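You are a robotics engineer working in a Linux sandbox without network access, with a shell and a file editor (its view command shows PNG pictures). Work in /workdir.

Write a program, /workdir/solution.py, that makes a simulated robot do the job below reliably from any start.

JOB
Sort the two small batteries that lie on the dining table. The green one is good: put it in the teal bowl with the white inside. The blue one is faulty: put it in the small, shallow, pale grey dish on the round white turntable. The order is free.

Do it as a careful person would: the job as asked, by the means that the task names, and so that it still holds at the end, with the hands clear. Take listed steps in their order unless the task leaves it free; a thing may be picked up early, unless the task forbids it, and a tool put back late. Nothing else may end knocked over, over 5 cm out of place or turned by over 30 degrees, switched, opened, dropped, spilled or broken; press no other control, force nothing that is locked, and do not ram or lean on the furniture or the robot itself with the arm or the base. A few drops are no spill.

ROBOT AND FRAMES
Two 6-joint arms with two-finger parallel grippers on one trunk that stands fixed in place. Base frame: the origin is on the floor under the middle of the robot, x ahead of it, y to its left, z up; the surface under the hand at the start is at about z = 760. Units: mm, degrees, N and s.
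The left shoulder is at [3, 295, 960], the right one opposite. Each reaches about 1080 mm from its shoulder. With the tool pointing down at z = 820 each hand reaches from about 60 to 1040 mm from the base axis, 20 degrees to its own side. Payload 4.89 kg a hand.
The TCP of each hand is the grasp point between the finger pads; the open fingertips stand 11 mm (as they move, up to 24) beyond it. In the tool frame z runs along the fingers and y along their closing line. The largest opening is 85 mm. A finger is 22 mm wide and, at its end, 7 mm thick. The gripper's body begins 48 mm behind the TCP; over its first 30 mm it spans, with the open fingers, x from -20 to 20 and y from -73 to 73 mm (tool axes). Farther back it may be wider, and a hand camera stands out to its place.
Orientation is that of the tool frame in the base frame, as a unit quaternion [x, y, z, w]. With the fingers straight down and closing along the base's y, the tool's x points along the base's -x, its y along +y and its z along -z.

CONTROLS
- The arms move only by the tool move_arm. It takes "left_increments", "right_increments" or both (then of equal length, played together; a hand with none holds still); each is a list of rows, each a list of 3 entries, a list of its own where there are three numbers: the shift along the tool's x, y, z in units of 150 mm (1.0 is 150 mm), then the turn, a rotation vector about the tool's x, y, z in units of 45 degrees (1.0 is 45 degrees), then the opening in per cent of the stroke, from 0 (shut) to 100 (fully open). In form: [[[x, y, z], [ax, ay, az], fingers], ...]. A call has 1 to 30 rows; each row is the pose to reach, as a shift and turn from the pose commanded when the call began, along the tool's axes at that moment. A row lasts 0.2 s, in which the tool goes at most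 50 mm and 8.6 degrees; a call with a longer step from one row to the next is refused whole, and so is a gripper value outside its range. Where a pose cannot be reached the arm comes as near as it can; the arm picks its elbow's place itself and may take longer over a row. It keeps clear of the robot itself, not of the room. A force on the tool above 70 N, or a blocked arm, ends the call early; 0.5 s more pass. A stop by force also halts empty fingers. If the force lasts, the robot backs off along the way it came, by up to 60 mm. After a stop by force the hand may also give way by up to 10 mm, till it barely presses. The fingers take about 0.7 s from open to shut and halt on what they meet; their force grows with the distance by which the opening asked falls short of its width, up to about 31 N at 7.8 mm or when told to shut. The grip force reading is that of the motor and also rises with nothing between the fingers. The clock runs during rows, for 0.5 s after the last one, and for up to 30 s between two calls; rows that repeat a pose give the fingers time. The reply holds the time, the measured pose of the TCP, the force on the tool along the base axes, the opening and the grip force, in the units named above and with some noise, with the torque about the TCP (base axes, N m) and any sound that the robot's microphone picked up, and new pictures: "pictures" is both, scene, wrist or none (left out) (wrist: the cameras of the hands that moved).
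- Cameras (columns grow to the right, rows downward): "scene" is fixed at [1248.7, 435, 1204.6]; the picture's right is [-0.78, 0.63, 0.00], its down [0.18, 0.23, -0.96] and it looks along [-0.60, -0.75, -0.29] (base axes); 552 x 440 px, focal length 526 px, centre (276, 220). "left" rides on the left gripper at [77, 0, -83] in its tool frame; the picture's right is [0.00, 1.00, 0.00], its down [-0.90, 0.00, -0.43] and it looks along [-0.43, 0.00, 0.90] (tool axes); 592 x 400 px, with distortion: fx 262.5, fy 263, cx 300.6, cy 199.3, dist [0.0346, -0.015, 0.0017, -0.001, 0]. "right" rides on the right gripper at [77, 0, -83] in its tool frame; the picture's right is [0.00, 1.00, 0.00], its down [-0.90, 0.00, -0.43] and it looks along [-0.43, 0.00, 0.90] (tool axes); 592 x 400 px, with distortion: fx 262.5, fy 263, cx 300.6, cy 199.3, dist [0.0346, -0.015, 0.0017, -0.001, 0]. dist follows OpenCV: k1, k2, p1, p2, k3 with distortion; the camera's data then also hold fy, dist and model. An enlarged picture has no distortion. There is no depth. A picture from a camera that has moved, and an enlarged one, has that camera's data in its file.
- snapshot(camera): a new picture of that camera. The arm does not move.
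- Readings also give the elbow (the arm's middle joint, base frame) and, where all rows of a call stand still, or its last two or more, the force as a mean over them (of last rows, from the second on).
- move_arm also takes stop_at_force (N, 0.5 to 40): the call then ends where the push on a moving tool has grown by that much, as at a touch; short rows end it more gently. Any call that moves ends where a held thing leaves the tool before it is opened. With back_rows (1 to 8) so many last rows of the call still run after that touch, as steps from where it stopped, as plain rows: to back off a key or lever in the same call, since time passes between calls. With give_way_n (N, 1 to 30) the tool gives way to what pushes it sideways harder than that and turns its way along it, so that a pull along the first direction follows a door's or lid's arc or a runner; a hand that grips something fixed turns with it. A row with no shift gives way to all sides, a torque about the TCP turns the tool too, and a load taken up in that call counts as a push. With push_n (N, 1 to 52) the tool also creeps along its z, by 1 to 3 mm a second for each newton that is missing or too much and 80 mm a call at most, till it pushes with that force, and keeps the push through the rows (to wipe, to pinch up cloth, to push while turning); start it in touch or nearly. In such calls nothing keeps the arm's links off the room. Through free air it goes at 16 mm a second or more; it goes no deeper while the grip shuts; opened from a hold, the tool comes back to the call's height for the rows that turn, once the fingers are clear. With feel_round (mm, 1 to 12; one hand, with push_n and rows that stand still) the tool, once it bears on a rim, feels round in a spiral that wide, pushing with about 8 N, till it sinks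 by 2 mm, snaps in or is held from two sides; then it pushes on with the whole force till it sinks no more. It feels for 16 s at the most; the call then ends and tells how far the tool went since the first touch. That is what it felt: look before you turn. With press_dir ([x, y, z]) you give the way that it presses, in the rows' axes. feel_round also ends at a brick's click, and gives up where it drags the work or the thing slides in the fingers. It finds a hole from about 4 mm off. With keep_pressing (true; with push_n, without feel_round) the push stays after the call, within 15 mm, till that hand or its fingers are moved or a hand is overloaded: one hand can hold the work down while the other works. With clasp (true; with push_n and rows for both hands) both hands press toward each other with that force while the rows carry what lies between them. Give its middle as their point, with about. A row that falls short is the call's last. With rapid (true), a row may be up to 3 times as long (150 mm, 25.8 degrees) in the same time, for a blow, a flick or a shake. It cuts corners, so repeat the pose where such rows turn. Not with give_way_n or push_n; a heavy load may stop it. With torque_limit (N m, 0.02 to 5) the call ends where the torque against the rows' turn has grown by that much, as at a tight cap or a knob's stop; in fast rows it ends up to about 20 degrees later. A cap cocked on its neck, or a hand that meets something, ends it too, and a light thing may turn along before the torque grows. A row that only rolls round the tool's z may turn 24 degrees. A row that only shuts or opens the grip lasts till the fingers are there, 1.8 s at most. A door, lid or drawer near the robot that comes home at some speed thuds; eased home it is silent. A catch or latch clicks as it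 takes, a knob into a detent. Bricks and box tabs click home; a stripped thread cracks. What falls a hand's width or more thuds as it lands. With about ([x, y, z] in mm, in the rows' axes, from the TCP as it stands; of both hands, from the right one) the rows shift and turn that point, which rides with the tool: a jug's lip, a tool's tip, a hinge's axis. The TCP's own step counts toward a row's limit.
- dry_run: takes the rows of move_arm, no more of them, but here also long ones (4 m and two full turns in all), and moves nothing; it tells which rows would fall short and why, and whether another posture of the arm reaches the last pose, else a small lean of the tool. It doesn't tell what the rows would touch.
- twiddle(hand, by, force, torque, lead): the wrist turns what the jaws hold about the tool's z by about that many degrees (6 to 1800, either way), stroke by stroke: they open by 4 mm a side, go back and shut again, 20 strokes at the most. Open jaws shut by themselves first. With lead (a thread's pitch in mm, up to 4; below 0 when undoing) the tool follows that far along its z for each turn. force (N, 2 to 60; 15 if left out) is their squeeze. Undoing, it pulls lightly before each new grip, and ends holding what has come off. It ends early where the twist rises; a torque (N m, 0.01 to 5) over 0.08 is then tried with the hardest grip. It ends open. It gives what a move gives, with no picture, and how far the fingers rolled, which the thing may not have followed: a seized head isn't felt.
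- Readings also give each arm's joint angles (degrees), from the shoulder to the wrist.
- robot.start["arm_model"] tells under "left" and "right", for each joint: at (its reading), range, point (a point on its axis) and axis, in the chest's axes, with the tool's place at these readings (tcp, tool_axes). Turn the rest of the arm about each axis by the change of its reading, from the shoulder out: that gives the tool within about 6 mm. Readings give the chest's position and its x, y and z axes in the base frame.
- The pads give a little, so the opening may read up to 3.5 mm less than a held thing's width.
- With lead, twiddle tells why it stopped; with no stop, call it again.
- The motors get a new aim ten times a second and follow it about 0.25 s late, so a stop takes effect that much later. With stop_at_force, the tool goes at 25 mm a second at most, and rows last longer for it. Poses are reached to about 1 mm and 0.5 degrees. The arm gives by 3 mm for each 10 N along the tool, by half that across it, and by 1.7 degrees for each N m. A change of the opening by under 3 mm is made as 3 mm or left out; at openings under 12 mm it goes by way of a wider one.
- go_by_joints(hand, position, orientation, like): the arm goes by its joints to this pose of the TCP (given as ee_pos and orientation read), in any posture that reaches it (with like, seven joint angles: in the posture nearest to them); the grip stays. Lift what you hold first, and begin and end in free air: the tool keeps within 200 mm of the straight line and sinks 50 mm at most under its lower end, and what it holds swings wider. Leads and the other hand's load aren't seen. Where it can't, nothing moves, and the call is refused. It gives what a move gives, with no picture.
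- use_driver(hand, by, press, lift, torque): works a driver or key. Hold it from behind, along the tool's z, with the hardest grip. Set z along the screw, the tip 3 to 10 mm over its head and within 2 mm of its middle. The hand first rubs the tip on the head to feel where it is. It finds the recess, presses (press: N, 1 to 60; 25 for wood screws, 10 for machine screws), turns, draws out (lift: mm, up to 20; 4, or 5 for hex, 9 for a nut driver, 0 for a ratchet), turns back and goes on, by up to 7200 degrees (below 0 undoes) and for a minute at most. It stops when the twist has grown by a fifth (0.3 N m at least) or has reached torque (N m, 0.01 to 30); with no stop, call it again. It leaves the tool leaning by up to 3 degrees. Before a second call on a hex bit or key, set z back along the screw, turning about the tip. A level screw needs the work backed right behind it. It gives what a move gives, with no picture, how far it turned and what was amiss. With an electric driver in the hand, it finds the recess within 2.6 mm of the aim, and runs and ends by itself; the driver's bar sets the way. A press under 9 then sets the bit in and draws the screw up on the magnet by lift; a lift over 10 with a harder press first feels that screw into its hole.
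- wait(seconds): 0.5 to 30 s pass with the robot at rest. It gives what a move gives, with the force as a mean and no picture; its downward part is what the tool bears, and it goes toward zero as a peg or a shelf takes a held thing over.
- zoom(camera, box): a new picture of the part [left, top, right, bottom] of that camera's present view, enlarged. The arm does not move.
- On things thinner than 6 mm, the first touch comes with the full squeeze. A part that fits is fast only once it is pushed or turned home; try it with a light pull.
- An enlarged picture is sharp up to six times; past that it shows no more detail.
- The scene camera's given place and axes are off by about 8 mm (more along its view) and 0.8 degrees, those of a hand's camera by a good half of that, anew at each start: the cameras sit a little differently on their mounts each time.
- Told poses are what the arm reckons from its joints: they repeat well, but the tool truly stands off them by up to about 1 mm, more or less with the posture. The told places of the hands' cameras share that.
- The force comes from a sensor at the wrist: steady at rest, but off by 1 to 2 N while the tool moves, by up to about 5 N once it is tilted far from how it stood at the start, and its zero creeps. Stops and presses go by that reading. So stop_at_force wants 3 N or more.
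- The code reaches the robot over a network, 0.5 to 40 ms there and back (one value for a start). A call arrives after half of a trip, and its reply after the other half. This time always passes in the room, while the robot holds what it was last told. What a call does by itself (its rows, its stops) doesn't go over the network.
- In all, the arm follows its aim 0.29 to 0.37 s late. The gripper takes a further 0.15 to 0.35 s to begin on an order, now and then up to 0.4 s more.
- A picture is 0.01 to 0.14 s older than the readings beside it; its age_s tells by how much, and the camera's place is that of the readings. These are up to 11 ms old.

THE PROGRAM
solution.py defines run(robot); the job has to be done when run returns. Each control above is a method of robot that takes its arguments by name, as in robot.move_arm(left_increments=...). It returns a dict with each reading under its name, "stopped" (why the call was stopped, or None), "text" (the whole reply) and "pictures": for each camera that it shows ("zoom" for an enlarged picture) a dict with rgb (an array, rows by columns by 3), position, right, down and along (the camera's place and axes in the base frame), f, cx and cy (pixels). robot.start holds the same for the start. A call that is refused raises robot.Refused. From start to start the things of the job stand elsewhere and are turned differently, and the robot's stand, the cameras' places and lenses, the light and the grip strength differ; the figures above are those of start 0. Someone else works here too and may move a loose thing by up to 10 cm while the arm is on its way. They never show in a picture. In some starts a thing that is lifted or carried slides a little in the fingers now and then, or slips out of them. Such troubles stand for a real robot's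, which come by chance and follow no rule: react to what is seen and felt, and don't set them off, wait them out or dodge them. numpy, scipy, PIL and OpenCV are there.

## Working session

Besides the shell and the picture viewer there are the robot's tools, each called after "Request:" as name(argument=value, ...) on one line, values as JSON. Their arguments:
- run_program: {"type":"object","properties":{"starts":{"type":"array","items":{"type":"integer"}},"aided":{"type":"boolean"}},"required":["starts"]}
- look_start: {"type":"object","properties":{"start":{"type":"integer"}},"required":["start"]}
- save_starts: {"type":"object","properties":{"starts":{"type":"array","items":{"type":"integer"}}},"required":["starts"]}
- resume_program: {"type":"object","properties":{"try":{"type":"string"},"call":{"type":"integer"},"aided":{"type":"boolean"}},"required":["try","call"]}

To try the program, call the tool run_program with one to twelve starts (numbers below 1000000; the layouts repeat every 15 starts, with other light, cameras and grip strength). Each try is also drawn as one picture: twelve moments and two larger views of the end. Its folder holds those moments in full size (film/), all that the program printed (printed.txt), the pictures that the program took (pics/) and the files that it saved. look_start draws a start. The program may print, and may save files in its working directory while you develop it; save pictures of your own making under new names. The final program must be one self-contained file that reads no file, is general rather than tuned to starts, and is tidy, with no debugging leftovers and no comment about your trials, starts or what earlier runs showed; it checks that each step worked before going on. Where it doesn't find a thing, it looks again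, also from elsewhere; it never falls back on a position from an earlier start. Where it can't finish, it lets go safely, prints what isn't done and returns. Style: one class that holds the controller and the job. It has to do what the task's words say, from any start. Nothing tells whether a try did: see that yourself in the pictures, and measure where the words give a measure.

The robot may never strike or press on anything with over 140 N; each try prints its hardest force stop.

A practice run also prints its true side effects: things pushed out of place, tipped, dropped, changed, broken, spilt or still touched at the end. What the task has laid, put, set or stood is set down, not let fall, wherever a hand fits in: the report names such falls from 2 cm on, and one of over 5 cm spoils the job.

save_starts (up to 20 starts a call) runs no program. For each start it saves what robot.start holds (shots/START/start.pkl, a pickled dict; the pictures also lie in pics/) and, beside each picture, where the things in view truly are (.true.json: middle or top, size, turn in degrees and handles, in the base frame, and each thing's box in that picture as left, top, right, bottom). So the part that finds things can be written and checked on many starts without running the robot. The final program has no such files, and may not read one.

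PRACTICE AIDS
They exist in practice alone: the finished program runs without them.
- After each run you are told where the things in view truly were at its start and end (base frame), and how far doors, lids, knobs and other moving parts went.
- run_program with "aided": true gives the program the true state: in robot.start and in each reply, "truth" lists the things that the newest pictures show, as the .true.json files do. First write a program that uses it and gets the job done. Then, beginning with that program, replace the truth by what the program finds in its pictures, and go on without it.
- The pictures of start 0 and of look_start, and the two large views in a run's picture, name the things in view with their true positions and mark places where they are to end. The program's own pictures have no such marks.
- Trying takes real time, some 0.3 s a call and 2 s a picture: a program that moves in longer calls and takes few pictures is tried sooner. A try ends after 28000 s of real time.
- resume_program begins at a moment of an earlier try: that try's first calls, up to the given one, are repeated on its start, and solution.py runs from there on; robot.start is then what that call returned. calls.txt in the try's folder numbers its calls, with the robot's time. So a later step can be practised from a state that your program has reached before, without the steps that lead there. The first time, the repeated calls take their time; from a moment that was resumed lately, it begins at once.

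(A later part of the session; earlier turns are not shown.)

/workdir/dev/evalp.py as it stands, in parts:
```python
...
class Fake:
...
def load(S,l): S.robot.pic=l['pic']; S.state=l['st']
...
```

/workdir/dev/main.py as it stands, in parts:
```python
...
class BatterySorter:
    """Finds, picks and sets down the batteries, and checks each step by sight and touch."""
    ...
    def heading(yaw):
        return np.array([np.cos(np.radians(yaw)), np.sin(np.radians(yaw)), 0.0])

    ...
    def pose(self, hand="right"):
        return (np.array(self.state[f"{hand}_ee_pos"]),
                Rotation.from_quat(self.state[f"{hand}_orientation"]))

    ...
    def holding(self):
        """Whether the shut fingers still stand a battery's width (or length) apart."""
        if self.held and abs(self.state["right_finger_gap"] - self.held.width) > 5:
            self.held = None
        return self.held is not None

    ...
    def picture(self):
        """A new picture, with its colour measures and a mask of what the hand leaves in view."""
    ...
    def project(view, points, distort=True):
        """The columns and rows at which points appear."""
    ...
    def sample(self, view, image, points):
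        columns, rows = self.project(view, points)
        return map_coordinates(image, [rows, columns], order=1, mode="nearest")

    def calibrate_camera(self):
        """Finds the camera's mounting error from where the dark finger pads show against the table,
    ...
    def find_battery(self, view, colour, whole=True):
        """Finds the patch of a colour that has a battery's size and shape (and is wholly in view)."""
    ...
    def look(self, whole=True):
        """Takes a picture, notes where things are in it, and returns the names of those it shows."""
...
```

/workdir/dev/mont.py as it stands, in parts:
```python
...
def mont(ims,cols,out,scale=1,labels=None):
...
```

```bash
cd /workdir && for s in 3 7; do echo == $s; cat runs/005_start$s/trace.txt | cut -c1-260; done
```

```text
== 3
1 2.0 park_left_arm [616.9, -413.8, 1118.0] gap 85.1 F [-0.2, -0.1, 0.0]   
2 4.6 park_left_arm [616.9, -413.7, 1118.0] gap 85.1 F [-0.4, -0.1, 0.7]   
3 6.8 travel [559.8, -220.4, 1089.6] gap 85.1 F [-0.4, 0.0, -0.1]   
    look 1 blue[575, -137, 767]/-64/table green[743, -104, 767]/-44/table turntable[1097, -217, 801] || TRUE re[742, -106, 767]/-45/0 bo[601, -318, 791]/-45/0 re[575, -137, 767]/-64/0 tr[998, -256, 810]/-115/0
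6 8.6 locate.travel [559.6, -220.0, 1090.8] gap 85.1 F [-0.7, 0.1, -0.1]   
    look 2 blue[575, -138, 767]/-65/table green[743, -105, 767]/-44/table || TRUE re[742, -106, 767]/-45/0 bo[601, -318, 791]/-45/0 re[575, -137, 767]/-64/0 tr[998, -256, 810]/-115/0
8 10.9 locate.travel [720.5, -199.5, 1048.7] gap 85.1 F [-0.8, 0.3, 0.5]   
    look 3 bowl[602, -318, 771] dish[995, -257, 805] green[742, -104, 767]/-46/table || TRUE re[742, -106, 767]/-45/0 bo[601, -318, 791]/-45/0 re[575, -137, 767]/-64/0 tr[998, -256, 810]/-115/0
10 13.0 locate.travel [741.6, -104.2, 979.9] gap 85.1 F [-0.8, 0.0, 0.4]   
    look 4 dish[993, -255, 805] green[743, -105, 767]/-45/table || TRUE re[742, -106, 767]/-45/0 bo[601, -318, 791]/-45/0 re[575, -137, 767]/-64/0 tr[998, -256, 810]/-115/0
    plan ([743.0, -105.0, 783.0], [135.0, 0.0, 180.0], 38, 100.0)
13 16.3 pick.close_in.travel [742.4, -105.0, 900.1] gap 38.1 F [-0.7, 0.8, 0.5]   
14 19.5 pick.close_in.travel [743.1, -105.7, 842.7] gap 37.6 F [-0.4, 0.2, 0.8]   
    look 5 green[743, -107, 767]/-45/table || TRUE re[742, -106, 767]/-45/0 bo[601, -318, 791]/-45/0 re[575, -137, 767]/-64/0 tr[998, -256, 810]/-115/0
16 21.0 pick.close_in [742.4, -106.2, 843.0] gap 38.1 F [-0.3, 0.3, 0.6]   
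17 24.2 pick.touch_down [743.0, -106.9, 790.9] gap 37.6 F [-0.6, 0.6, 0.5]   
18 26.1 pick.touch_down [742.7, -106.4, 783.2] gap 38.1 F [-0.8, 0.6, 1.3] stopped in row 7 (right hand): the force on the tool changed by as much as was asked; the commanded pose now l  
19 27.1 pick [743.3, -107.0, 785.2] gap 38.1 F [-0.8, 0.1, 0.1]   
    look 6 green[743, -107, 767]/-45/table || TRUE re[742, -106, 767]/-45/0 bo[601, -318, 791]/-45/0 re[575, -137, 767]/-64/0 tr[998, -256, 810]/-115/0
21 29.2 pick.set_gap [743.2, -107.0, 785.1] gap 14.1 F [-0.8, 0.3, 0.1]   
22 31.0 pick [742.6, -106.9, 843.3] gap 14.1 F [-0.6, 0.4, -0.3]   
    plan ([602.0, -318.0, 789.0], [-169.0, 0.0, -180.0], 25.6, 4.8)
24 32.7 deliver.close_in.travel.rise [742.6, -106.8, 899.2] gap 14.1 F [-0.6, 0.5, -0.2]   
25 35.1 deliver.close_in.travel [601.4, -317.9, 899.7] gap 14.1 F [0.1, 0.2, 0.4]   
26 37.7 deliver.close_in.travel [602.8, -317.7, 857.9] gap 13.6 F [-0.3, 0.3, -0.1]   
    look 7 bowl[601, -318, 771] || TRUE re[601, -318, 840]/11/12 bo[601, -318, 791]/-45/0 re[575, -137, 767]/-64/0 tr[998, -256, 810]/-115/0
28 39.1 deliver.close_in [600.9, -317.6, 858.0] gap 13.6 F [-0.3, 0.0, 0.0]   
29 42.8 deliver.set_down.touch_down [600.1, -317.6, 797.2] gap 13.6 F [-0.6, 0.4, 0.9]   
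30 44.7 deliver.set_down.touch_down [600.4, -317.5, 788.6] gap 13.6 F [-0.4, 0.5, 0.8] stopped in row 7 (right hand): the force on the tool changed by as much as was asked; the commanded pose now l  
    look 8 bowl[599, -319, 771] || TRUE re[598, -318, 771]/11/12 bo[601, -318, 790]/-45/0 re[575, -137, 767]/-64/0 tr[998, -256, 810]/-115/0
32 46.4 deliver.set_down.set_gap [600.4, -317.5, 788.6] gap 25.9 F [-0.5, 0.7, 0.9]   
33 48.4 deliver.set_down [600.1, -317.5, 858.3] gap 25.9 F [-0.2, 0.2, -0.7]   
34 49.8 locate.travel.rise [600.0, -317.4, 899.8] gap 25.9 F [-0.5, 0.8, -0.4]   
35 51.2 locate.travel [599.9, -317.7, 979.8] gap 25.9 F [-0.9, 0.5, -0.5]   
    look 9 blue[572, -128, 767]/-65/table bowl[602, -318, 771] || TRUE re[599, -319, 771]/11/0 bo[601, -318, 791]/-45/0 re[575, -137, 767]/-64/0 tr[998, -256, 810]/-115/0
37 53.5 locate.travel [560.3, -219.9, 1090.5] gap 25.9 F [-0.3, 0.1, 0.2]   
    look 10 blue[575, -137, 767]/-65/table dish[993, -255, 805] || TRUE re[599, -319, 771]/11/0 bo[601, -318, 791]/-45/0 re[575, -137, 767]/-64/0 tr[998, -256, 810]/-115/0
39 56.0 locate.travel [719.4, -199.8, 1048.6] gap 25.9 F [-0.6, 0.3, 0.0]   
    look 11 bowl[602, -318, 771] dish[992, -254, 805] || TRUE re[599, -319, 771]/11/0 bo[601, -318, 791]/-45/0 re[575, -137, 767]/-64/0 tr[998, -256, 810]/-115/0
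41 58.3 locate.travel [850.7, -240.2, 1010.8] gap 25.9 F [-1.2, -0.2, 0.3]   
    look 12 dish[995, -257, 805] || TRUE re[599, -319, 771]/11/0 bo[601, -318, 791]/-45/0 re[575, -137, 767]/-64/0 tr[998, -256, 810]/-115/0
43 62.2 locate.travel [459.7, -150.2, 1051.0] gap 25.9 F [-0.4, 0.4, -0.2]   
    look 13 blue[576, -138, 767]/-63/table || TRUE re[599, -319, 771]/11/0 bo[601, -318, 791]/-45/0 re[575, -137, 767]/-64/0 tr[998, -256, 810]/-115/0
45 65.2 locate.travel [619.3, -370.9, 1089.2] gap 25.9 F [-0.3, 0.7, -0.3]   
    look 14 blue[572, -130, 767]/-64/table || TRUE re[599, -319, 771]/11/0 bo[601, -318, 791]/-45/0 re[575, -137, 767]/-64/0 tr[998, -256, 810]/-115/0
47 68.8 locate.travel [699.5, -39.1, 1090.3] gap 25.9 F [-0.3, -0.3, 0.1]   
    look 15 blue[574, -138, 767]/-64/table green[592, -321, 771]/11/bowl || TRUE re[599, -319, 771]/11/0 bo[601, -318, 791]/-45/0 re[575, -137, 767]/-64/0 tr[998, -256, 810]/-115/0
49 71.4 locate.travel [574.4, -138.5, 980.3] gap 25.9 F [-0.3, 0.5, 0.7]   
    look 16 blue[575, -137, 767]/-64/table bowl[602, -318, 771] green[595, -321, 771]/10/bowl || TRUE re[599, -319, 771]/11/0 bo[601, -318, 791]/-45/0 re[575, -137, 767]/-64/0 tr[998, -256, 810]/-115/0
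    plan ([575.0, -137.0, 783.0], [-65.0, 0.0, -180.0], 38, 43.5)
52 75.2 pick.close_in.travel [574.8, -137.2, 900.3] gap 38.1 F [-0.3, 0.6, 0.7]   
53 78.3 pick.close_in.travel [575.1, -136.9, 842.6] gap 38.1 F [-0.5, 0.8, 0.7]   
    look 17 blue[574, -136, 767]/-65/table || TRUE re[599, -319, 771]/11/0 bo[601, -318, 791]/-45/0 re[575, -137, 767]/-64/0 tr[998, -256, 810]/-115/0
55 79.8 pick.close_in [574.5, -136.2, 842.6] gap 38.1 F [-0.2, 0.4, 0.3]   
56 83.0 pick.touch_down [574.1, -134.6, 791.1] gap 38.1 F [-0.2, 0.0, 0.6]   
57 85.0 pick.touch_down [574.8, -135.1, 783.4] gap 38.1 F [-0.4, 0.7, 0.6] stopped in row 7 (right hand): the force on the tool changed by as much as was asked; the commanded pose now l  
58 85.9 pick [575.0, -135.3, 785.3] gap 38.1 F [-0.5, 0.4, -0.5]   
    look 18 blue[574, -133, 767]/-64/table || TRUE re[599, -319, 771]/11/0 bo[601, -318, 791]/-45/0 re[575, -137, 767]/-64/0 tr[998, -256, 810]/-115/0
60 87.8 pick.set_gap [574.9, -135.2, 785.2] gap 14.1 F [-0.1, 0.4, -0.3]   
61 89.6 pick [573.6, -135.5, 842.7] gap 14.1 F [-0.4, 0.7, -0.5]   
    plan ([991.0, -257.0, 827.0], [-170.0, 12.0, -180.0], 25.6, 8.5)
69 91.3 deliver.close_in.travel.rise [573.5, -135.9, 899.9] gap 14.1 F [-0.6, 0.3, -0.7]   
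70 95.1 deliver.close_in.travel [990.7, -258.6, 899.8] gap 14.1 F [-1.0, 0.4, 0.0]   
71 97.3 deliver.close_in.travel [991.1, -257.2, 866.7] gap 14.1 F [-1.0, 0.3, 1.1]   
    look 19 dish[996, -258, 805] || TRUE re[599, -319, 771]/11/0 bo[601, -318, 791]/-45/0 re[993, -257, 848]/-170/12 tr[998, -256, 810]/-115/0
73 98.8 deliver.close_in [992.2, -258.1, 867.3] gap 14.1 F [-0.8, 0.5, 0.7]   
74 101.2 deliver.set_down.touch_down [992.2, -259.3, 835.0] gap 14.1 F [-0.8, 0.4, 0.9]   
75 102.7 deliver.set_down.touch_down [992.3, -259.1, 831.2] gap 14.1 F [-0.1, 0.3, 1.0] stopped in row 5 (right hand): the force on the tool changed by as much as was asked; the commanded pose now l  
    look 20 dish[997, -258, 805] || TRUE re[599, -319, 771]/11/0 bo[601, -318, 791]/-45/0 re[994, -259, 812]/-170/12 tr[998, -256, 810]/-115/0
77 104.3 deliver.set_down.set_gap [992.3, -259.1, 831.2] gap 25.3 F [-0.5, 0.4, 1.1]   
78 105.7 deliver.set_down [992.3, -259.1, 867.1] gap 25.3 F [-0.9, -0.3, -0.2]   
79 106.9 locate.travel.rise [992.2, -259.0, 899.1] gap 25.3 F [-0.6, 0.2, 0.5]   
80 108.7 locate.travel [878.3, -279.7, 980.6] gap 25.3 F [-0.2, 0.7, 0.9]   
    look 21 blue[1010, -255, 805]/11/dish dish[997, -258, 805] || TRUE re[599, -319, 771]/11/0 bo[601, -318, 791]/-45/0 re[999, -258, 805]/-168/0 tr[998, -256, 810]/-115/0
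82 111.9 locate.travel [595.4, -320.1, 979.6] gap 25.3 F [-0.1, 0.4, -0.2]   
    look 22 bowl[601, -318, 771] || TRUE re[599, -319, 771]/11/0 bo[601, -318, 791]/-45/0 re[999, -258, 805]/-168/0 tr[998, -256, 810]/-115/0
84 114.2 locate.travel [560.1, -219.3, 1090.7] gap 25.3 F [-0.2, 0.5, 0.4]   
    look 23  || TRUE re[599, -319, 771]/11/0 bo[601, -318, 791]/-45/0 re[999, -258, 805]/-168/0 tr[998, -256, 810]/-115/0
86 116.7 locate.travel [720.6, -200.0, 1049.4] gap 25.3 F [-0.6, 0.3, -0.1]   
    look 24 bowl[602, -318, 771] || TRUE re[599, -319, 771]/11/0 bo[601, -318, 791]/-45/0 re[999, -258, 805]/-168/0 tr[998, -256, 810]/-115/0
88 119.0 locate.travel [849.6, -240.2, 1010.7] gap 25.3 F [-0.8, -0.5, 0.3]   
    look 25 blue[1010, -255, 805]/9/dish dish[991, -257, 805] || TRUE re[599, -319, 771]/11/0 bo[601, -318, 791]/-45/0 re[999, -258, 805]/-168/0 tr[998, -256, 810]/-115/0
90 122.7 locate.travel [459.7, -150.3, 1049.6] gap 25.3 F [-0.1, 0.3, -0.1]   
    look 26  || TRUE re[599, -319, 771]/11/0 bo[601, -318, 791]/-45/0 re[999, -258, 805]/-168/0 tr[998, -256, 810]/-115/0
92 125.8 locate.travel [621.0, -369.7, 1089.0] gap 25.3 F [-1.1, 0.2, -0.1]   
    look 27 bowl[601, -318, 771] || TRUE re[599, -319, 771]/11/0 bo[601, -318, 791]/-45/0 re[999, -258, 805]/-168/0 tr[998, -256, 810]/-115/0
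94 129.2 locate.travel [699.2, -39.2, 1089.1] gap 25.3 F [-0.5, 0.1, 0.0]   
    look 28 green[592, -321, 771]/10/bowl || TRUE re[599, -319, 771]/11/0 bo[601, -318, 791]/-45/0 re[999, -258, 805]/-168/0 tr[998, -256, 810]/-115/0
cal [-6. -2.  1.] [1.0992755 1.0484337 0.8522911]
== 7
1 1.6 park_left_arm [609.0, -415.6, 1069.8] gap 85.3 F [-0.1, 0.1, -0.1]   
2 4.4 park_left_arm [609.0, -415.9, 1069.8] gap 85.3 F [-0.1, 0.1, 0.0]   
3 6.6 travel [559.6, -219.7, 1090.3] gap 85.3 F [-0.3, -0.7, -0.5]   
    look 1 blue[575, -170, 767]/-31/table bowl[604, -316, 771] dish[993, -253, 805] green[744, -102, 767]/-43/table turntable[1102, -206, 801] || TRUE re[742, -105, 767]/-45/0 bo[601, -318, 791]/-45/0 re[575, -173, 767]/148/0 tr[998, -256, 810]/-115/0
6 10.6 locate.travel [744.0, -102.1, 979.4] gap 85.3 F [0.1, -0.3, 0.4]   
    look 2 dish[992, -251, 805] green[743, -103, 767]/-44/table || TRUE re[742, -105, 767]/-45/0 bo[601, -318, 791]/-45/0 re[575, -173, 767]/148/0 tr[998, -256, 810]/-115/0
    plan ([743.0, -103.0, 783.0], [135.0, 0.0, 180.0], 38, 100.0)
9 14.0 pick.close_in.travel [743.4, -103.2, 900.2] gap 38.4 F [-0.5, -0.5, 0.0]   
10 17.2 pick.close_in.travel [743.1, -103.3, 842.6] gap 38.4 F [-0.2, 0.2, -0.2]   
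    look 3 green[743, -107, 767]/-44/table || TRUE re[742, -105, 767]/-45/0 bo[601, -318, 791]/-45/0 re[575, -173, 767]/148/0 tr[998, -256, 810]/-115/0
12 18.6 pick.close_in [742.7, -106.4, 842.7] gap 38.4 F [-0.1, 0.4, 0.0]   
13 22.6 pick.touch_down [743.3, -105.8, 791.2] gap 38.4 F [0.0, -0.3, 0.4]   
14 24.6 pick.touch_down [742.6, -106.7, 782.3] gap 38.4 F [-0.1, 0.6, 0.7] stopped in row 7 (right hand): the force on the tool changed by as much as was asked; the commanded pose now l  
15 25.6 pick [742.6, -106.7, 784.5] gap 38.4 F [-0.1, 0.4, -0.1]   
    look 4 green[743, -107, 767]/-44/table || TRUE re[742, -105, 767]/-45/0 bo[601, -318, 791]/-45/0 re[575, -173, 767]/148/0 tr[998, -256, 810]/-115/0
17 27.4 pick.set_gap [742.5, -106.5, 784.5] gap 14.1 F [-0.1, 0.5, 0.2]   
18 29.5 pick [742.8, -106.3, 842.4] gap 0.0 F [-0.2, -0.1, -0.6] stopped in row 6 (right hand): the held thing left the tool; the commanded pose is now the measured one  
19 31.1 locate.travel.rise [742.5, -106.5, 900.2] gap 0.0 F [0.1, 0.3, -0.2]   
20 33.9 locate.travel [743.5, -106.1, 979.3] gap 0.0 F [-0.1, 0.4, 0.3]   
    look 5 dish[992, -251, 805] green[759, -86, 767]/-43/table || TRUE 
    plan ([759.0, -86.0, 783.0], [137.0, 0.0, 180.0], 38, 100.0)
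23 37.1 pick.close_in.travel [758.4, -86.5, 900.1] gap 38.0 F [0.1, 0.3, 0.0]   
24 40.3 pick.close_in.travel [758.9, -86.3, 842.9] gap 38.0 F [0.0, 0.0, 0.4]   
    look 6 green[759, -89, 767]/-43/table || TRUE 
26 41.7 pick.close_in [758.5, -88.3, 842.9] gap 38.0 F [-0.2, 0.1, 0.2]   
27 44.9 pick.touch_down [758.7, -88.4, 791.4] gap 38.0 F [0.3, 0.1, 0.5]   
28 46.9 pick.touch_down [758.6, -88.7, 782.3] gap 38.0 F [0.2, 0.0, 0.7] stopped in row 7 (right hand): the force on the tool changed by as much as was asked; the commanded pose now l  
29 47.9 pick [758.6, -88.7, 784.6] gap 38.0 F [0.5, 0.1, 0.3]   
    look 7 green[758, -89, 767]/-43/table || TRUE 
31 49.5 pick.set_gap [758.6, -88.7, 784.5] gap 14.1 F [0.3, 0.2, 0.4]   
32 51.4 pick [758.5, -88.8, 842.8] gap 13.7 F [-0.1, 0.0, -0.8]   
    plan ([604.0, -316.0, 789.0], [-169.0, 0.0, -180.0], 25.6, 4.8)
34 53.0 deliver.close_in.travel.rise [758.3, -88.9, 899.3] gap 13.2 F [-0.1, 0.5, -0.4]   
35 55.6 deliver.close_in.travel [604.4, -316.7, 899.8] gap 13.2 F [0.1, 0.4, -0.7]   
36 58.2 deliver.close_in.travel [604.8, -316.1, 857.8] gap 13.2 F [-0.2, -0.8, -0.1]   
    look 8 blue[579, -172, 767]/-33/table bowl[601, -318, 771] || TRUE re[603, -316, 841]/11/165 bo[601, -318, 791]/-45/0 re[575, -173, 767]/148/0 tr[998, -256, 810]/-115/0
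38 59.6 deliver.close_in [600.7, -317.8, 857.9] gap 13.2 F [0.4, 0.1, -0.2]   
39 63.2 deliver.set_down.touch_down [600.2, -317.7, 796.6] gap 13.2 F [-0.1, 0.1, 0.4]   
40 65.1 deliver.set_down.touch_down [600.0, -317.8, 788.3] gap 13.2 F [0.4, -0.6, 1.2] stopped in row 7 (right hand): the force on the tool changed by as much as was asked; the commanded pose now l  
    look 9 bowl[601, -319, 771] || TRUE re[599, -318, 771]/11/164 bo[601, -318, 791]/-45/0 re[575, -173, 767]/148/0 tr[998, -256, 810]/-115/0
42 66.4 deliver.set_down.set_gap [600.0, -317.8, 788.3] gap 26.0 F [-0.1, -0.8, 0.5]   
43 68.4 deliver.set_down [600.7, -317.5, 857.7] gap 26.0 F [0.1, -0.1, 0.0]   
44 69.8 locate.travel.rise [600.5, -317.6, 900.1] gap 26.0 F [0.0, 0.4, -0.3]   
45 71.2 locate.travel [600.8, -317.2, 980.3] gap 26.0 F [-0.1, -0.4, 0.0]   
    look 10 blue[574, -170, 767]/-32/table bowl[602, -318, 771] green[595, -320, 771]/11/bowl || TRUE re[599, -320, 771]/11/180 bo[601, -318, 791]/-45/0 re[575, -173, 767]/148/0 tr[998, -256, 810]/-115/0
47 73.4 locate.travel [574.9, -169.8, 979.7] gap 26.0 F [0.1, -0.1, -0.2]   
    look 11 blue[576, -171, 767]/-31/table bowl[602, -316, 771] green[596, -319, 771]/10/bowl || TRUE re[599, -320, 771]/11/180 bo[601, -318, 791]/-45/0 re[575, -173, 767]/148/0 tr[998, -256, 810]/-115/0
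    plan ([576.0, -171.0, 783.0], [148.0, 0.0, 180.0], 38, 30.8)
50 76.2 pick.close_in.travel [576.7, -171.4, 900.2] gap 38.0 F [0.0, 0.2, 0.1]   
51 79.4 pick.close_in.travel [575.5, -171.4, 843.0] gap 38.0 F [0.0, -0.3, 0.1]   
    look 12 blue[577, -174, 767]/-31/table || TRUE re[599, -320, 771]/11/180 bo[601, -318, 791]/-45/0 re[575, -173, 767]/148/0 tr[998, -256, 810]/-115/0
53 80.9 pick.close_in [577.4, -174.3, 843.1] gap 38.0 F [-0.7, 0.3, 0.1]   
54 84.1 pick.touch_down [577.2, -174.4, 790.7] gap 38.0 F [-0.6, 0.0, 0.5]   
55 86.0 pick.touch_down [577.5, -174.4, 782.5] gap 38.0 F [-0.1, 0.2, 0.2] stopped in row 7 (right hand): the force on the tool changed by as much as was asked; the commanded pose now l  
56 87.0 pick [577.3, -174.3, 784.6] gap 38.0 F [0.3, 0.5, -0.3]   
    look 13 blue[578, -175, 767]/-31/table || TRUE re[599, -320, 771]/11/180 bo[601, -318, 791]/-45/0 re[575, -173, 767]/148/0 tr[998, -256, 810]/-115/0
58 88.8 pick.set_gap [577.4, -174.3, 784.7] gap 14.1 F [0.1, 0.2, 0.1]   
59 90.6 pick [577.3, -174.4, 842.7] gap 14.1 F [0.0, 0.1, -0.3]   
    plan ([988.0, -252.0, 827.0], [-170.0, 12.0, -180.0], 25.6, 8.5)
67 92.3 deliver.close_in.travel.rise [577.7, -174.5, 900.0] gap 14.1 F [0.3, 0.6, -1.0]   
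68 96.0 deliver.close_in.travel [987.8, -253.2, 897.5] gap 14.1 F [-0.5, -0.3, 0.4]   
69 98.2 deliver.close_in.travel [988.7, -252.3, 867.1] gap 14.1 F [-0.3, 0.2, 0.2]   
    look 14 dish[996, -258, 805] || TRUE re[599, -320, 771]/11/180 bo[601, -318, 791]/-45/0 re[989, -252, 849]/-170/12 tr[998, -256, 810]/-115/0
    plan ([992.0, -259.0, 827.0], [-170.0, 12.0, -180.0], 25.6, 8.5)
78 100.0 deliver.close_in.travel.rise [988.5, -252.1, 899.5] gap 13.7 F [-0.6, 0.2, -0.3]   
79 101.0 deliver.close_in.travel [992.3, -258.8, 899.6] gap 13.7 F [-0.3, 0.0, 0.0]   
80 103.2 deliver.close_in.travel [992.2, -258.9, 867.6] gap 13.7 F [-0.3, -0.3, 0.3]   
    look 15 dish[996, -258, 805] || TRUE re[599, -320, 771]/11/180 bo[601, -318, 791]/-45/0 re[993, -259, 850]/-170/16 tr[998, -256, 810]/-115/0
82 104.7 deliver.close_in [991.9, -257.8, 866.6] gap 13.7 F [-0.6, -0.1, 0.7]   
83 107.0 deliver.set_down.touch_down [993.1, -258.6, 835.1] gap 13.7 F [-0.3, -0.5, 0.9]   
84 108.6 deliver.set_down.touch_down [993.0, -258.4, 830.7] gap 13.7 F [-0.1, 0.1, 1.2] stopped in row 5 (right hand): the force on the tool changed by as much as was asked; the commanded pose now l  
    look 16 dish[996, -258, 805] || TRUE re[599, -320, 771]/11/180 bo[601, -318, 791]/-45/0 re[993, -259, 813]/-170/16 tr[998, -256, 810]/-115/0
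86 110.2 deliver.set_down.set_gap [993.0, -258.4, 830.6] gap 25.2 F [-0.2, 0.0, 0.8]   
87 111.8 deliver.set_down [992.0, -259.0, 867.0] gap 25.2 F [0.3, -0.4, 0.4]   
88 113.0 locate.travel.rise [991.9, -259.0, 899.8] gap 25.2 F [-0.6, -0.4, 0.6]   
89 114.8 locate.travel [879.3, -278.8, 981.0] gap 25.2 F [0.0, 0.4, 1.1]   
    look 17 blue[1009, -251, 805]/9/dish dish[997, -257, 805] || TRUE re[599, -320, 771]/11/180 bo[601, -318, 791]/-45/0 re[999, -255, 805]/-172/36 tr[998, -256, 810]/-115/0
91 117.9 locate.travel [594.9, -317.7, 980.3] gap 25.2 F [0.1, 0.9, -0.1]   
    look 18 bowl[602, -318, 771] green[595, -319, 771]/12/bowl || TRUE re[599, -320, 771]/11/180 bo[601, -318, 791]/-45/0 re[999, -255, 805]/-172/36 tr[998, -256, 810]/-115/0
cal [-5. -3. -1.] [1.0706104  0.98264223 0.94674736]
```

```bash
cd /workdir && cat dev/evalp.py dev/mont.py; for s in 8 9 11 12 14 17; do echo == $s; grep -v "^    look\|^    plan" runs/005_start$s/trace.txt | grep -v "changed by as much" | grep "stopped" | cut -c1-260; grep -c "look" runs/005_start$s/trace.txt; done
```

```text
import pickle,numpy as np,cv2,glob,sys,time,importlib.util,collections
from scipy.spatial.transform import Rotation as Rot
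sp=importlib.util.spec_from_file_location('m','/workdir/dev/main.py'); M=importlib.util.module_from_spec(sp); sp.loader.exec_module(M)
START=pickle.load(open('/workdir/shots/0/start.pkl','rb'))
class Fake:
    start=START
    def snapshot(s,camera): return {'pictures':{'right':s.pic}}
def load(S,l): S.robot.pic=l['pic']; S.state=l['st']
TN={'bowl':'bowl','dish':'trinket dish','turntable':'lazy susan turntable'}
if __name__=='__main__':
  res=collections.defaultdict(list); cal=sys.argv[1]=='cal'
  for f in sorted(glob.glob(sys.argv[2])):
    L=pickle.load(open(f,'rb')); S=M.BatterySorter(Fake()); load(S,L[0])
    if cal: S.calibrate_camera()
    dish=[t for l in L for t in l['truth'] if t['name']=='trinket dish'][0]['centre']
    for l in L:
        load(S,l); t0=time.time(); view=S.picture(); tag=l['tag']; R=S.pose()[1]
        for n in M.ROUND_THINGS:
            th=S.find_round(view,n); sc,b=S.dbg; cell=M.ROUND_THINGS[n].radius/36
            c=np.array([300+b[0]*cell,-750+b[1]*cell])
            tr=np.array(dish[:2])+(102,41) if n=='turntable' else np.array([t for t in l['truth'] if t['name']==TN[n]][0]['centre'][:2])
            X,Y=np.mgrid[300:1400:cell,-750:250:cell]; near=np.hypot(X-tr[0],Y-tr[1])<(30 if n=='turntable' else 15)
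            res[tag,n].append((sc[near].max(),sc[np.hypot(X-tr[0],Y-tr[1])>40].max(),*((c-tr) if th else (np.nan,np.nan))))
            if th: S.seen[n]=th
        for n in M.GOALS:
            th=S.find_battery(view,n,whole=not tag.startswith('bottom'))
            if th:
                t=min([t for t in l['truth'] if 'battery' in t['name']],key=lambda t:np.linalg.norm(t['centre']-th.centre))
                e=R.inv().apply((th.centre-t['centre'])*[1,1,0])
                res[tag,n].append((th.misfit,abs((th.yaw-t['yaw']+90)%180-90),e[0],e[1]))
            else: res[tag,n].append((np.nan,)*4)
        dt=time.time()-t0
  import warnings; warnings.simplefilter('ignore')
  for n in (*M.ROUND_THINGS,*M.GOALS):
    print('==',n)
    for (tag,m),v in res.items():
        if m!=n: continue
        v=np.array(v); k=np.isfinite(v[:,2]).sum()
        if k or (n in TN and v[:,:2].max()>.3): print('%-14s %d/%d  a %.2f..%.2f b max %.2f  ex %.1f+-%.1f ey %.1f+-%.1f'%(tag,k,len(v),np.nanmin(v[:,0]),np.nanmax(v[:,0]),np.nanmax(v[:,1]),np.nanmean(v[:,2]),np.nanstd(v[:,2]),np.nanmean(v[:,3]),np.nanstd(v[:,3])))
  print(dt)
import sys,cv2,numpy as np
def mont(ims,cols,out,scale=1,labels=None):
    h=max(i.shape[0] for i in ims); w=max(i.shape[1] for i in ims)
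    T=[]
    for k,i in enumerate(ims):
        if i.ndim==2: i=np.dstack([i]*3)
        i=np.ascontiguousarray(np.pad(i,((0,h-i.shape[0]),(0,w-i.shape[1]),(0,0))))
        if scale!=1: i=cv2.resize(i,None,fx=scale,fy=scale,interpolation=cv2.INTER_AREA if scale<1 else cv2.INTER_CUBIC)
        if labels: cv2.putText(i,str(labels[k]),(3,14),0,0.45,(255,0,0),1,cv2.LINE_AA)
        T.append(i)
    while len(T)%cols: T.append(np.zeros_like(T[0]))
    cv2.imwrite(out,np.vstack([np.hstack(T[k:k+cols]) for k in range(0,len(T),cols)])[:,:,::-1])
if __name__=='__main__':
    fs=sys.argv[4:]
    mont([cv2.imread(f)[:,:,::-1] for f in fs],int(sys.argv[2]),sys.argv[1],float(sys.argv[3]),[f.split('/')[-1] for f in fs])
== 8
17
== 9
18 28.1 pick [740.7, -106.2, 840.3] gap 0.0 F [0.3, 0.2, -0.8] stopped in row 5 (right hand): the held thing left the tool; the commanded pose is now the measured one  
18
== 11
14
== 12
14
== 14
53 72.0 deliver.close_in.travel.rise [538.2, -179.0, 899.7] gap 0.0 F [0.6, -0.4, -0.3] stopped in row 5 (right hand): the held thing left the tool; the commanded pose is now the measured one  heard: thud
17
== 17
16
```

```bash
cd /workdir && for s in 14 ; do echo == $s; sed -n '30,200p' runs/005_start$s/trace.txt | sed 's/the force on the tool changed by as much.*/TOUCH/' | cut -c1-240; done; cat runs/005_start14/printed.txt; ls runs/005_start14
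```

```text
== 14
31 49.3 locate.travel [601.1, -317.6, 980.5] gap 25.9 F [0.4, 0.2, 0.2]   
    look 7 blue[539, -178, 767]/-66/table bowl[601, -318, 771] green[593, -320, 771]/10/bowl || TRUE re[599, -320, 771]/10/36 bo[601, -318, 791]/-45/0 re[542, -182, 767]/-65/0 tr[998, -256, 810]/-115/0
33 51.8 locate.travel [539.3, -177.6, 979.0] gap 25.9 F [0.8, 0.6, 0.4]   
    look 8 blue[540, -181, 767]/-65/table bowl[599, -318, 771] green[593, -322, 771]/9/bowl || TRUE re[599, -320, 771]/10/36 bo[601, -318, 791]/-45/0 re[542, -182, 767]/-65/0 tr[998, -256, 810]/-115/0
    plan ([540.0, -181.0, 783.0], [-66.0, 0.0, -180.0], 38, 39.9)
36 55.6 pick.close_in.travel [540.0, -181.4, 899.7] gap 38.1 F [0.4, 0.7, 0.2]   
37 58.9 pick.close_in.travel [539.8, -181.0, 843.3] gap 38.1 F [0.6, 0.1, 0.0]   
    look 9 blue[538, -179, 767]/-65/table || TRUE re[599, -320, 771]/10/36 bo[601, -318, 791]/-45/0 re[542, -182, 767]/-65/0 tr[998, -256, 810]/-115/0
39 60.4 pick.close_in [538.6, -179.5, 842.2] gap 38.1 F [1.2, -0.4, -0.2]   
40 63.6 pick.touch_down [537.5, -179.2, 791.2] gap 38.1 F [1.0, -0.4, 0.5]   
41 65.6 pick.touch_down [538.5, -179.5, 783.0] gap 38.1 F [0.0, 0.6, 0.4] stopped in row 7 (right hand): TOUCH
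42 66.7 pick [538.7, -179.5, 785.3] gap 38.1 F [0.3, 0.2, 0.0]   
    look 10 blue[538, -176, 767]/-65/table || TRUE re[599, -320, 771]/10/36 bo[601, -318, 791]/-45/0 re[542, -182, 767]/-65/0 tr[998, -256, 810]/-115/0
44 68.5 pick.set_gap [538.5, -179.5, 785.2] gap 14.0 F [0.5, -0.2, 0.0]   
45 70.3 pick [538.3, -179.2, 842.4] gap 13.5 F [0.6, 0.2, -0.2]   
    plan ([987.0, -256.0, 827.0], [-170.0, 12.0, -180.0], 25.6, 8.5)
53 72.0 deliver.close_in.travel.rise [538.2, -179.0, 899.7] gap 0.0 F [0.6, -0.4, -0.3] stopped in row 5 (right hand): the held thing left the tool; the commanded pose is now the measured one  heard: thud
54 75.3 locate.travel [537.9, -179.2, 979.8] gap 0.0 F [0.3, 0.6, -0.2]   
    look 11 blue[503, -196, 767]/-65/table bowl[599, -318, 771] green[594, -322, 771]/8/bowl || TRUE re[599, -320, 771]/10/36 bo[601, -318, 791]/-45/0 re[505, -196, 767]/-65/36 tr[998, -256, 810]/-115/0
    plan ([503.0, -196.0, 783.0], [-65.0, 0.0, -180.0], 38, 39.9)
57 79.1 pick.close_in.travel [503.1, -195.8, 900.4] gap 38.1 F [0.3, 0.2, 0.2]   
58 82.4 pick.close_in.travel [503.4, -195.7, 843.0] gap 38.1 F [-0.2, 0.0, 0.1]   
    look 12 blue[502, -194, 767]/-65/table || TRUE re[599, -320, 771]/10/36 bo[601, -318, 791]/-45/0 re[505, -196, 767]/-65/36 tr[998, -256, 810]/-115/0
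60 83.9 pick.close_in [501.9, -194.4, 843.0] gap 38.1 F [0.7, 0.2, -0.1]   
61 87.2 pick.touch_down [502.8, -193.3, 790.2] gap 38.1 F [0.6, 0.3, -0.1]   
62 89.0 pick.touch_down [502.9, -194.1, 783.0] gap 38.1 F [0.3, 0.3, 1.1] stopped in row 7 (right hand): TOUCH
63 90.1 pick [502.9, -194.0, 785.0] gap 38.1 F [-0.2, 0.7, 0.4]   
    look 13 blue[501, -191, 767]/-65/table || TRUE re[599, -320, 771]/10/36 bo[601, -318, 791]/-45/0 re[505, -196, 767]/-65/36 tr[998, -256, 810]/-115/0
65 92.0 pick.set_gap [502.9, -194.0, 785.1] gap 14.0 F [0.1, 0.6, 0.8]   
66 93.9 pick [501.3, -193.8, 842.9] gap 14.0 F [0.0, 0.0, -0.3]   
    plan ([987.0, -256.0, 827.0], [-170.0, 12.0, -180.0], 25.6, 8.5)
74 95.8 deliver.close_in.travel.rise [501.6, -193.8, 899.7] gap 14.0 F [0.1, 0.6, -0.5]   
75 99.9 deliver.close_in.travel [986.9, -253.8, 900.6] gap 13.2 F [0.0, 0.8, 0.5]   
76 102.6 deliver.close_in.travel [987.2, -256.1, 866.9] gap 13.2 F [0.6, 0.3, 0.7]   
    look 14 dish[995, -257, 805] || TRUE re[599, -320, 771]/10/36 bo[601, -318, 791]/-45/0 re[989, -256, 849]/-170/54 tr[998, -256, 810]/-115/0
78 104.1 deliver.close_in [991.3, -257.5, 867.1] gap 13.2 F [-0.2, 0.2, 0.8]   
79 106.6 deliver.set_down.touch_down [991.1, -257.4, 834.4] gap 13.2 F [1.5, 0.9, 0.2]   
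80 108.0 deliver.set_down.touch_down [991.1, -257.2, 832.2] gap 13.2 F [1.6, 1.0, 1.6] stopped in row 4 (right hand): TOUCH
    look 15 dish[996, -255, 805] || TRUE re[599, -320, 771]/10/36 bo[601, -318, 791]/-45/0 re[992, -257, 814]/-170/54 tr[998, -256, 810]/-115/0
82 109.7 deliver.set_down.set_gap [991.1, -257.2, 832.2] gap 25.9 F [0.5, 0.6, 1.1]   
83 111.2 deliver.set_down [990.6, -257.4, 866.7] gap 25.9 F [0.6, 0.4, -0.4]   
84 112.5 locate.travel.rise [991.1, -257.1, 900.1] gap 25.9 F [1.1, 0.4, 0.2]   
85 114.4 locate.travel [877.6, -277.2, 979.9] gap 25.9 F [0.8, 0.8, 0.6]   
    look 16 blue[1006, -247, 805]/8/dish dish[995, -257, 805] || TRUE re[599, -320, 771]/10/36 bo[601, -318, 791]/-45/0 re[997, -250, 805]/-172/0 tr[998, -256, 810]/-115/0
87 117.6 locate.travel [593.3, -321.8, 980.9] gap 25.9 F [1.3, 0.6, -0.1]   
    look 17 bowl[601, -318, 771] green[594, -320, 771]/9/bowl || TRUE re[599, -320, 771]/10/36 bo[601, -318, 791]/-45/0 re[997, -250, 805]/-172/0 tr[998, -256, 810]/-115/0
cal [-7.  5. 10.] [1.0584736 0.9954542 0.946072 ]
{'green': True, 'blue': True}
calls.txt
film
film.png
log.pkl
pics
printed.txt
solution.py
trace.txt
```

```bash
cd /workdir && cat > /tmp/a.py <<'E'
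import sys; sys.path.insert(0,'dev')
import pickle,numpy as np
from mont import mont
L=pickle.load(open('runs/005_start3/log.pkl','rb'))
ks=[9,11,15,16,22,27]
mont([L[k]['pic']['rgb'] for k in ks],3,'/tmp/m.png',1,ks)
E
python3 /tmp/a.py
```

```text
(no output)
```

View /tmp/m.png

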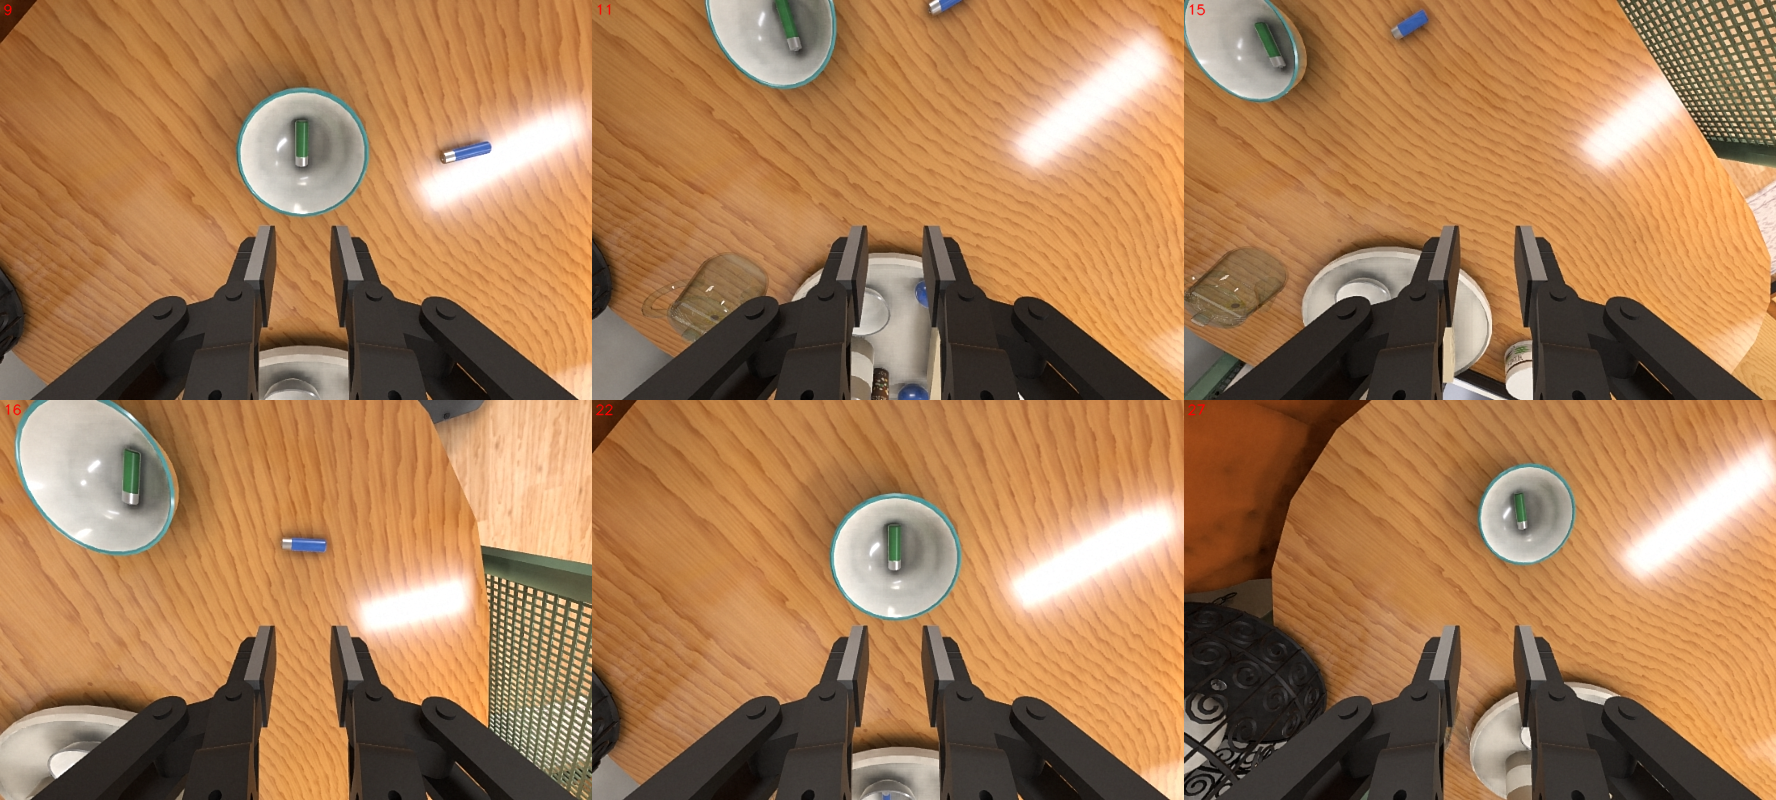

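```bash
cd /workdir && cat > /tmp/a.py <<'E'
import sys; sys.path.insert(0,'dev')
import pickle,numpy as np,cv2
from mont import mont
from evalp import *
L=pickle.load(open('runs/005_start3/log.pkl','rb'))
S=M.BatterySorter(Fake()); load(S,L[0]); S.calibrate_camera()
ims=[]
for k in [1,3]: load(S,L[k]); S.look()
for k in [9,22,27,16,4,5]:
    load(S,L[k]); v=S.picture()
    t=[t for t in L[k]['truth'] if 'battery' in t['name']][0]
    c,r=S.project(v,np.array(t['centre'],float)); c=int(c); r=int(r)
    h=40
    sl=np.s_[max(r-h,0):r+h,max(c-h,0):c+h]
    ims+= [v.rgb[sl], np.uint8(np.clip(v.tint['green'][sl]*400+50,0,255)), np.uint8(v.tint['green'][sl]>0.15)*255]
    if k==9:
        print(v.rgb[r-10,c-10:c+11].tolist()); print(np.round(v.tint['green'][r-10,c-10:c+11],2))
mont(ims,9,'/tmp/m.png',2.4)
E
python3 /tmp/a.py
```

```text
[[111, 107, 100], [99, 96, 90], [90, 89, 81], [77, 78, 67], [117, 126, 110], [76, 95, 72], [55, 84, 54], [55, 90, 56], [57, 98, 59], [58, 103, 61], [60, 107, 63], [61, 109, 66], [82, 126, 87], [109, 150, 114], [65, 109, 70], [61, 103, 64], [65, 96, 63], [87, 102, 81], [91, 94, 84], [95, 93, 86], [99, 98, 91]]
[-0.12 -0.12 -0.1  -0.06 -0.04  0.05  0.17  0.22  0.24  0.25  0.25  0.22
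  0.14  0.1   0.17  0.21  0.15  0.03 -0.06 -0.11 -0.12]
```

View /tmp/m.png

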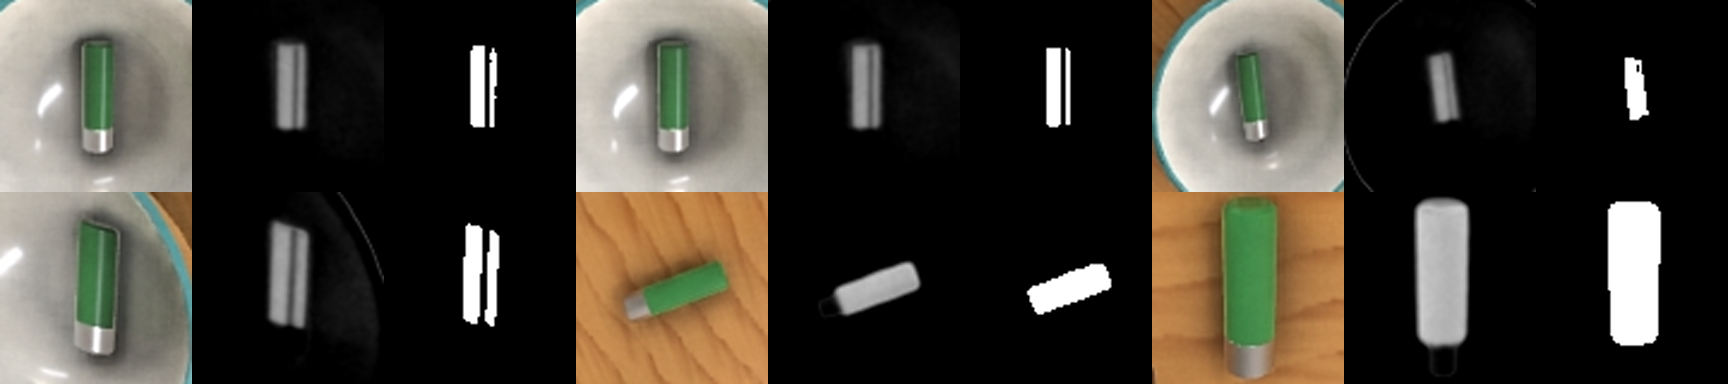

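```bash
cd /workdir && cat > dev/evalb.py <<'E'
import sys; sys.path.insert(0,'/workdir/dev')
import pickle,numpy as np,cv2,glob,collections
from mont import mont
from evalp import *
miss=[];false=[];res=collections.defaultdict(list)
for f in sorted(sum([glob.glob(a) for a in sys.argv[1:]],[])):
    L=pickle.load(open(f,'rb')); S=M.BatterySorter(Fake()); load(S,L[0]); S.calibrate_camera()
    T=[l['truth'] for l in L if len(l['truth'])>5][0]
    from types import SimpleNamespace as NS
    def setr(T):
        for t in T:
            if t['name']=='bowl': S.seen['bowl']=NS(centre=np.array([*t['centre'][:2],770.8]))
            if t['name']=='trinket dish':
                S.seen['dish']=NS(centre=np.array([*t['centre'][:2],804.8])); S.seen['turntable']=NS(centre=np.array([t['centre'][0]+102,t['centre'][1]+41,800.8]))
    n=0
    for k,l in enumerate(L):
        B=[t for t in l['truth'] if 'battery' in t['name']]
        if len(B)<2: continue
        setr(l['truth']); load(S,l); v=S.picture(); R=S.pose()[1]
        low=S.pose()[0][2]<800
        for col,t in zip(('green','blue'),B):
            c=np.array(t['centre'],float)
            held=np.linalg.norm(c-S.pose()[0])<30 and S.state['right_finger_gap']<16
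            th=S.find_battery(v,col,whole=not low)
            ends=c+np.array([a*S.heading(t['yaw'])+b*S.heading(t['yaw']+90) for a in(-27,0,27) for b in (-9,9)])
            cols,rows=S.project(v,ends)
            vis=S.sample(v,v.clear,ends).min()>0.9 and cols.min()>0 and cols.max()<591 and rows.min()>0 and rows.max()<399 and ((ends-v.position)@v.along).min()>20
            where='held' if held else 'table' if c[2]<769 else 'bowl' if c[2]<790 else 'dish'
            dist=np.linalg.norm(c-v.position)
            cc,rr=S.project(v,c)
            def crop(cc,rr):
                p=np.pad(v.rgb,((60,60),(60,60),(0,0))); cc=int(np.clip(cc,0,591)); rr=int(np.clip(rr,0,399)); return p[rr:rr+120,cc:cc+120]
            if th:
                e=R.inv().apply((th.centre-c)*[1,1,0])
                if np.hypot(*e[:2])>25:
                    if not held: false.append((crop(*S.project(v,th.centre)),f[5:-8].replace('_start','s')+' %d'%k+col[0]))
                else: res[col,where,'low' if low else 'near' if dist<220 else 'far'].append((*e[:2],abs((th.yaw-t['yaw']+90)%180-90),th.misfit))
            elif vis and not held: miss.append((crop(cc,rr),f[5:-8].replace('_start','s')+' %d'%k+col[0]))
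    print(f[5:-8],S.camera_shift,np.round(S.white,2),end=' | ')
print()
for k in sorted(res):
    a=np.array(res[k]); print(k,len(a),'ex %.1f+-%.1f ey %.1f+-%.1f max %.1f yawmax %.1f misfit %.2f..%.2f'%(a[:,0].mean(),a[:,0].std(),a[:,1].mean(),a[:,1].std(),np.hypot(a[:,0],a[:,1]).max(),a[:,2].max(),a[:,3].mean(),a[:,3].max()))
print('miss',len(miss),'false',len(false),[x[1] for x in false])
A=(false+miss)[:60]
if A: mont([a[0] for a in A],10,'/tmp/m.png',1.4,[a[1] for a in A])
E
time python3 dev/evalb.py 'runs/00[45]*/log.pkl'
```

```text
004_start0 [ 5.  1. -4.] [1.07 1.01 0.93] | 004_start1 [-6.  2.  4.] [1.06 0.98 0.95] | 004_start10 [0. 2. 0.] [1.05 0.98 0.97] | 004_start13 [ 1.  1. -4.] [1.06 1.01 0.93] | 004_start2 [-1.  2.  3.] [1.08 1.   0.92] | 004_start4 [-6. -1.  4.] [1.05 1.01 0.94] | 004_start5 [-2.  2.  7.] [1.14 1.01 0.85] | 004_start6 [2. 5. 0.] [1.16 0.99 0.85] | 005_start11 [-3.  0.  3.] [1.07 1.   0.93] | 005_start12 [4. 0. 6.] [1.11 0.99 0.91] | 005_start14 [-7.  5. 10.] [1.06 1.   0.95] | 005_start17 [ 5.  5. -7.] [1.02 1.04 0.94] | 005_start3 [-6. -2.  1.] [1.1  1.05 0.85] | 005_start7 [-5. -3. -1.] [1.07 0.98 0.95] | 005_start8 [-8.  0.  4.] [1.1  1.02 0.88] | 005_start9 [ 2.  2. -2.] [1.02 1.   0.98] | 
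('blue', 'dish', 'far') 12 ex -5.3+-5.6 ey 0.9+-2.2 max 11.4 yawmax 3.1 misfit 0.13..0.19
('blue', 'dish', 'near') 16 ex -7.7+-5.9 ey 0.3+-0.7 max 17.6 yawmax 2.4 misfit 0.12..0.26
('blue', 'table', 'far') 81 ex -0.2+-2.0 ey 0.3+-2.1 max 9.8 yawmax 4.7 misfit 0.05..0.22
('blue', 'table', 'low') 20 ex -3.6+-1.4 ey 0.5+-2.3 max 8.6 yawmax 39.6 misfit 0.09..0.21
('blue', 'table', 'near') 30 ex -1.8+-1.9 ey 0.5+-2.4 max 12.5 yawmax 2.8 misfit 0.06..0.17
('green', 'bowl', 'far') 36 ex 4.8+-2.2 ey -0.9+-1.9 max 10.3 yawmax 2.9 misfit 0.08..0.17
('green', 'bowl', 'low') 8 ex 2.5+-1.3 ey 0.6+-0.7 max 4.9 yawmax 1.6 misfit 0.06..0.08
('green', 'bowl', 'near') 7 ex 4.4+-1.0 ey 0.5+-0.6 max 6.2 yawmax 0.9 misfit 0.06..0.08
('green', 'held', 'low') 16 ex 1.2+-1.8 ey 0.2+-0.6 max 5.8 yawmax 4.3 misfit 0.06..0.21
('green', 'table', 'far') 57 ex -0.0+-2.2 ey -0.2+-2.1 max 8.4 yawmax 1.8 misfit 0.06..0.15
('green', 'table', 'low') 18 ex -1.1+-1.3 ey 0.3+-0.8 max 3.7 yawmax 0.6 misfit 0.04..0.06
('green', 'table', 'near') 19 ex -1.5+-2.1 ey 0.2+-0.8 max 8.8 yawmax 0.9 misfit 0.02..0.05
miss 12 false 0 []
real	0m7.435s
user	0m6.885s
sys	0m0.871s
```

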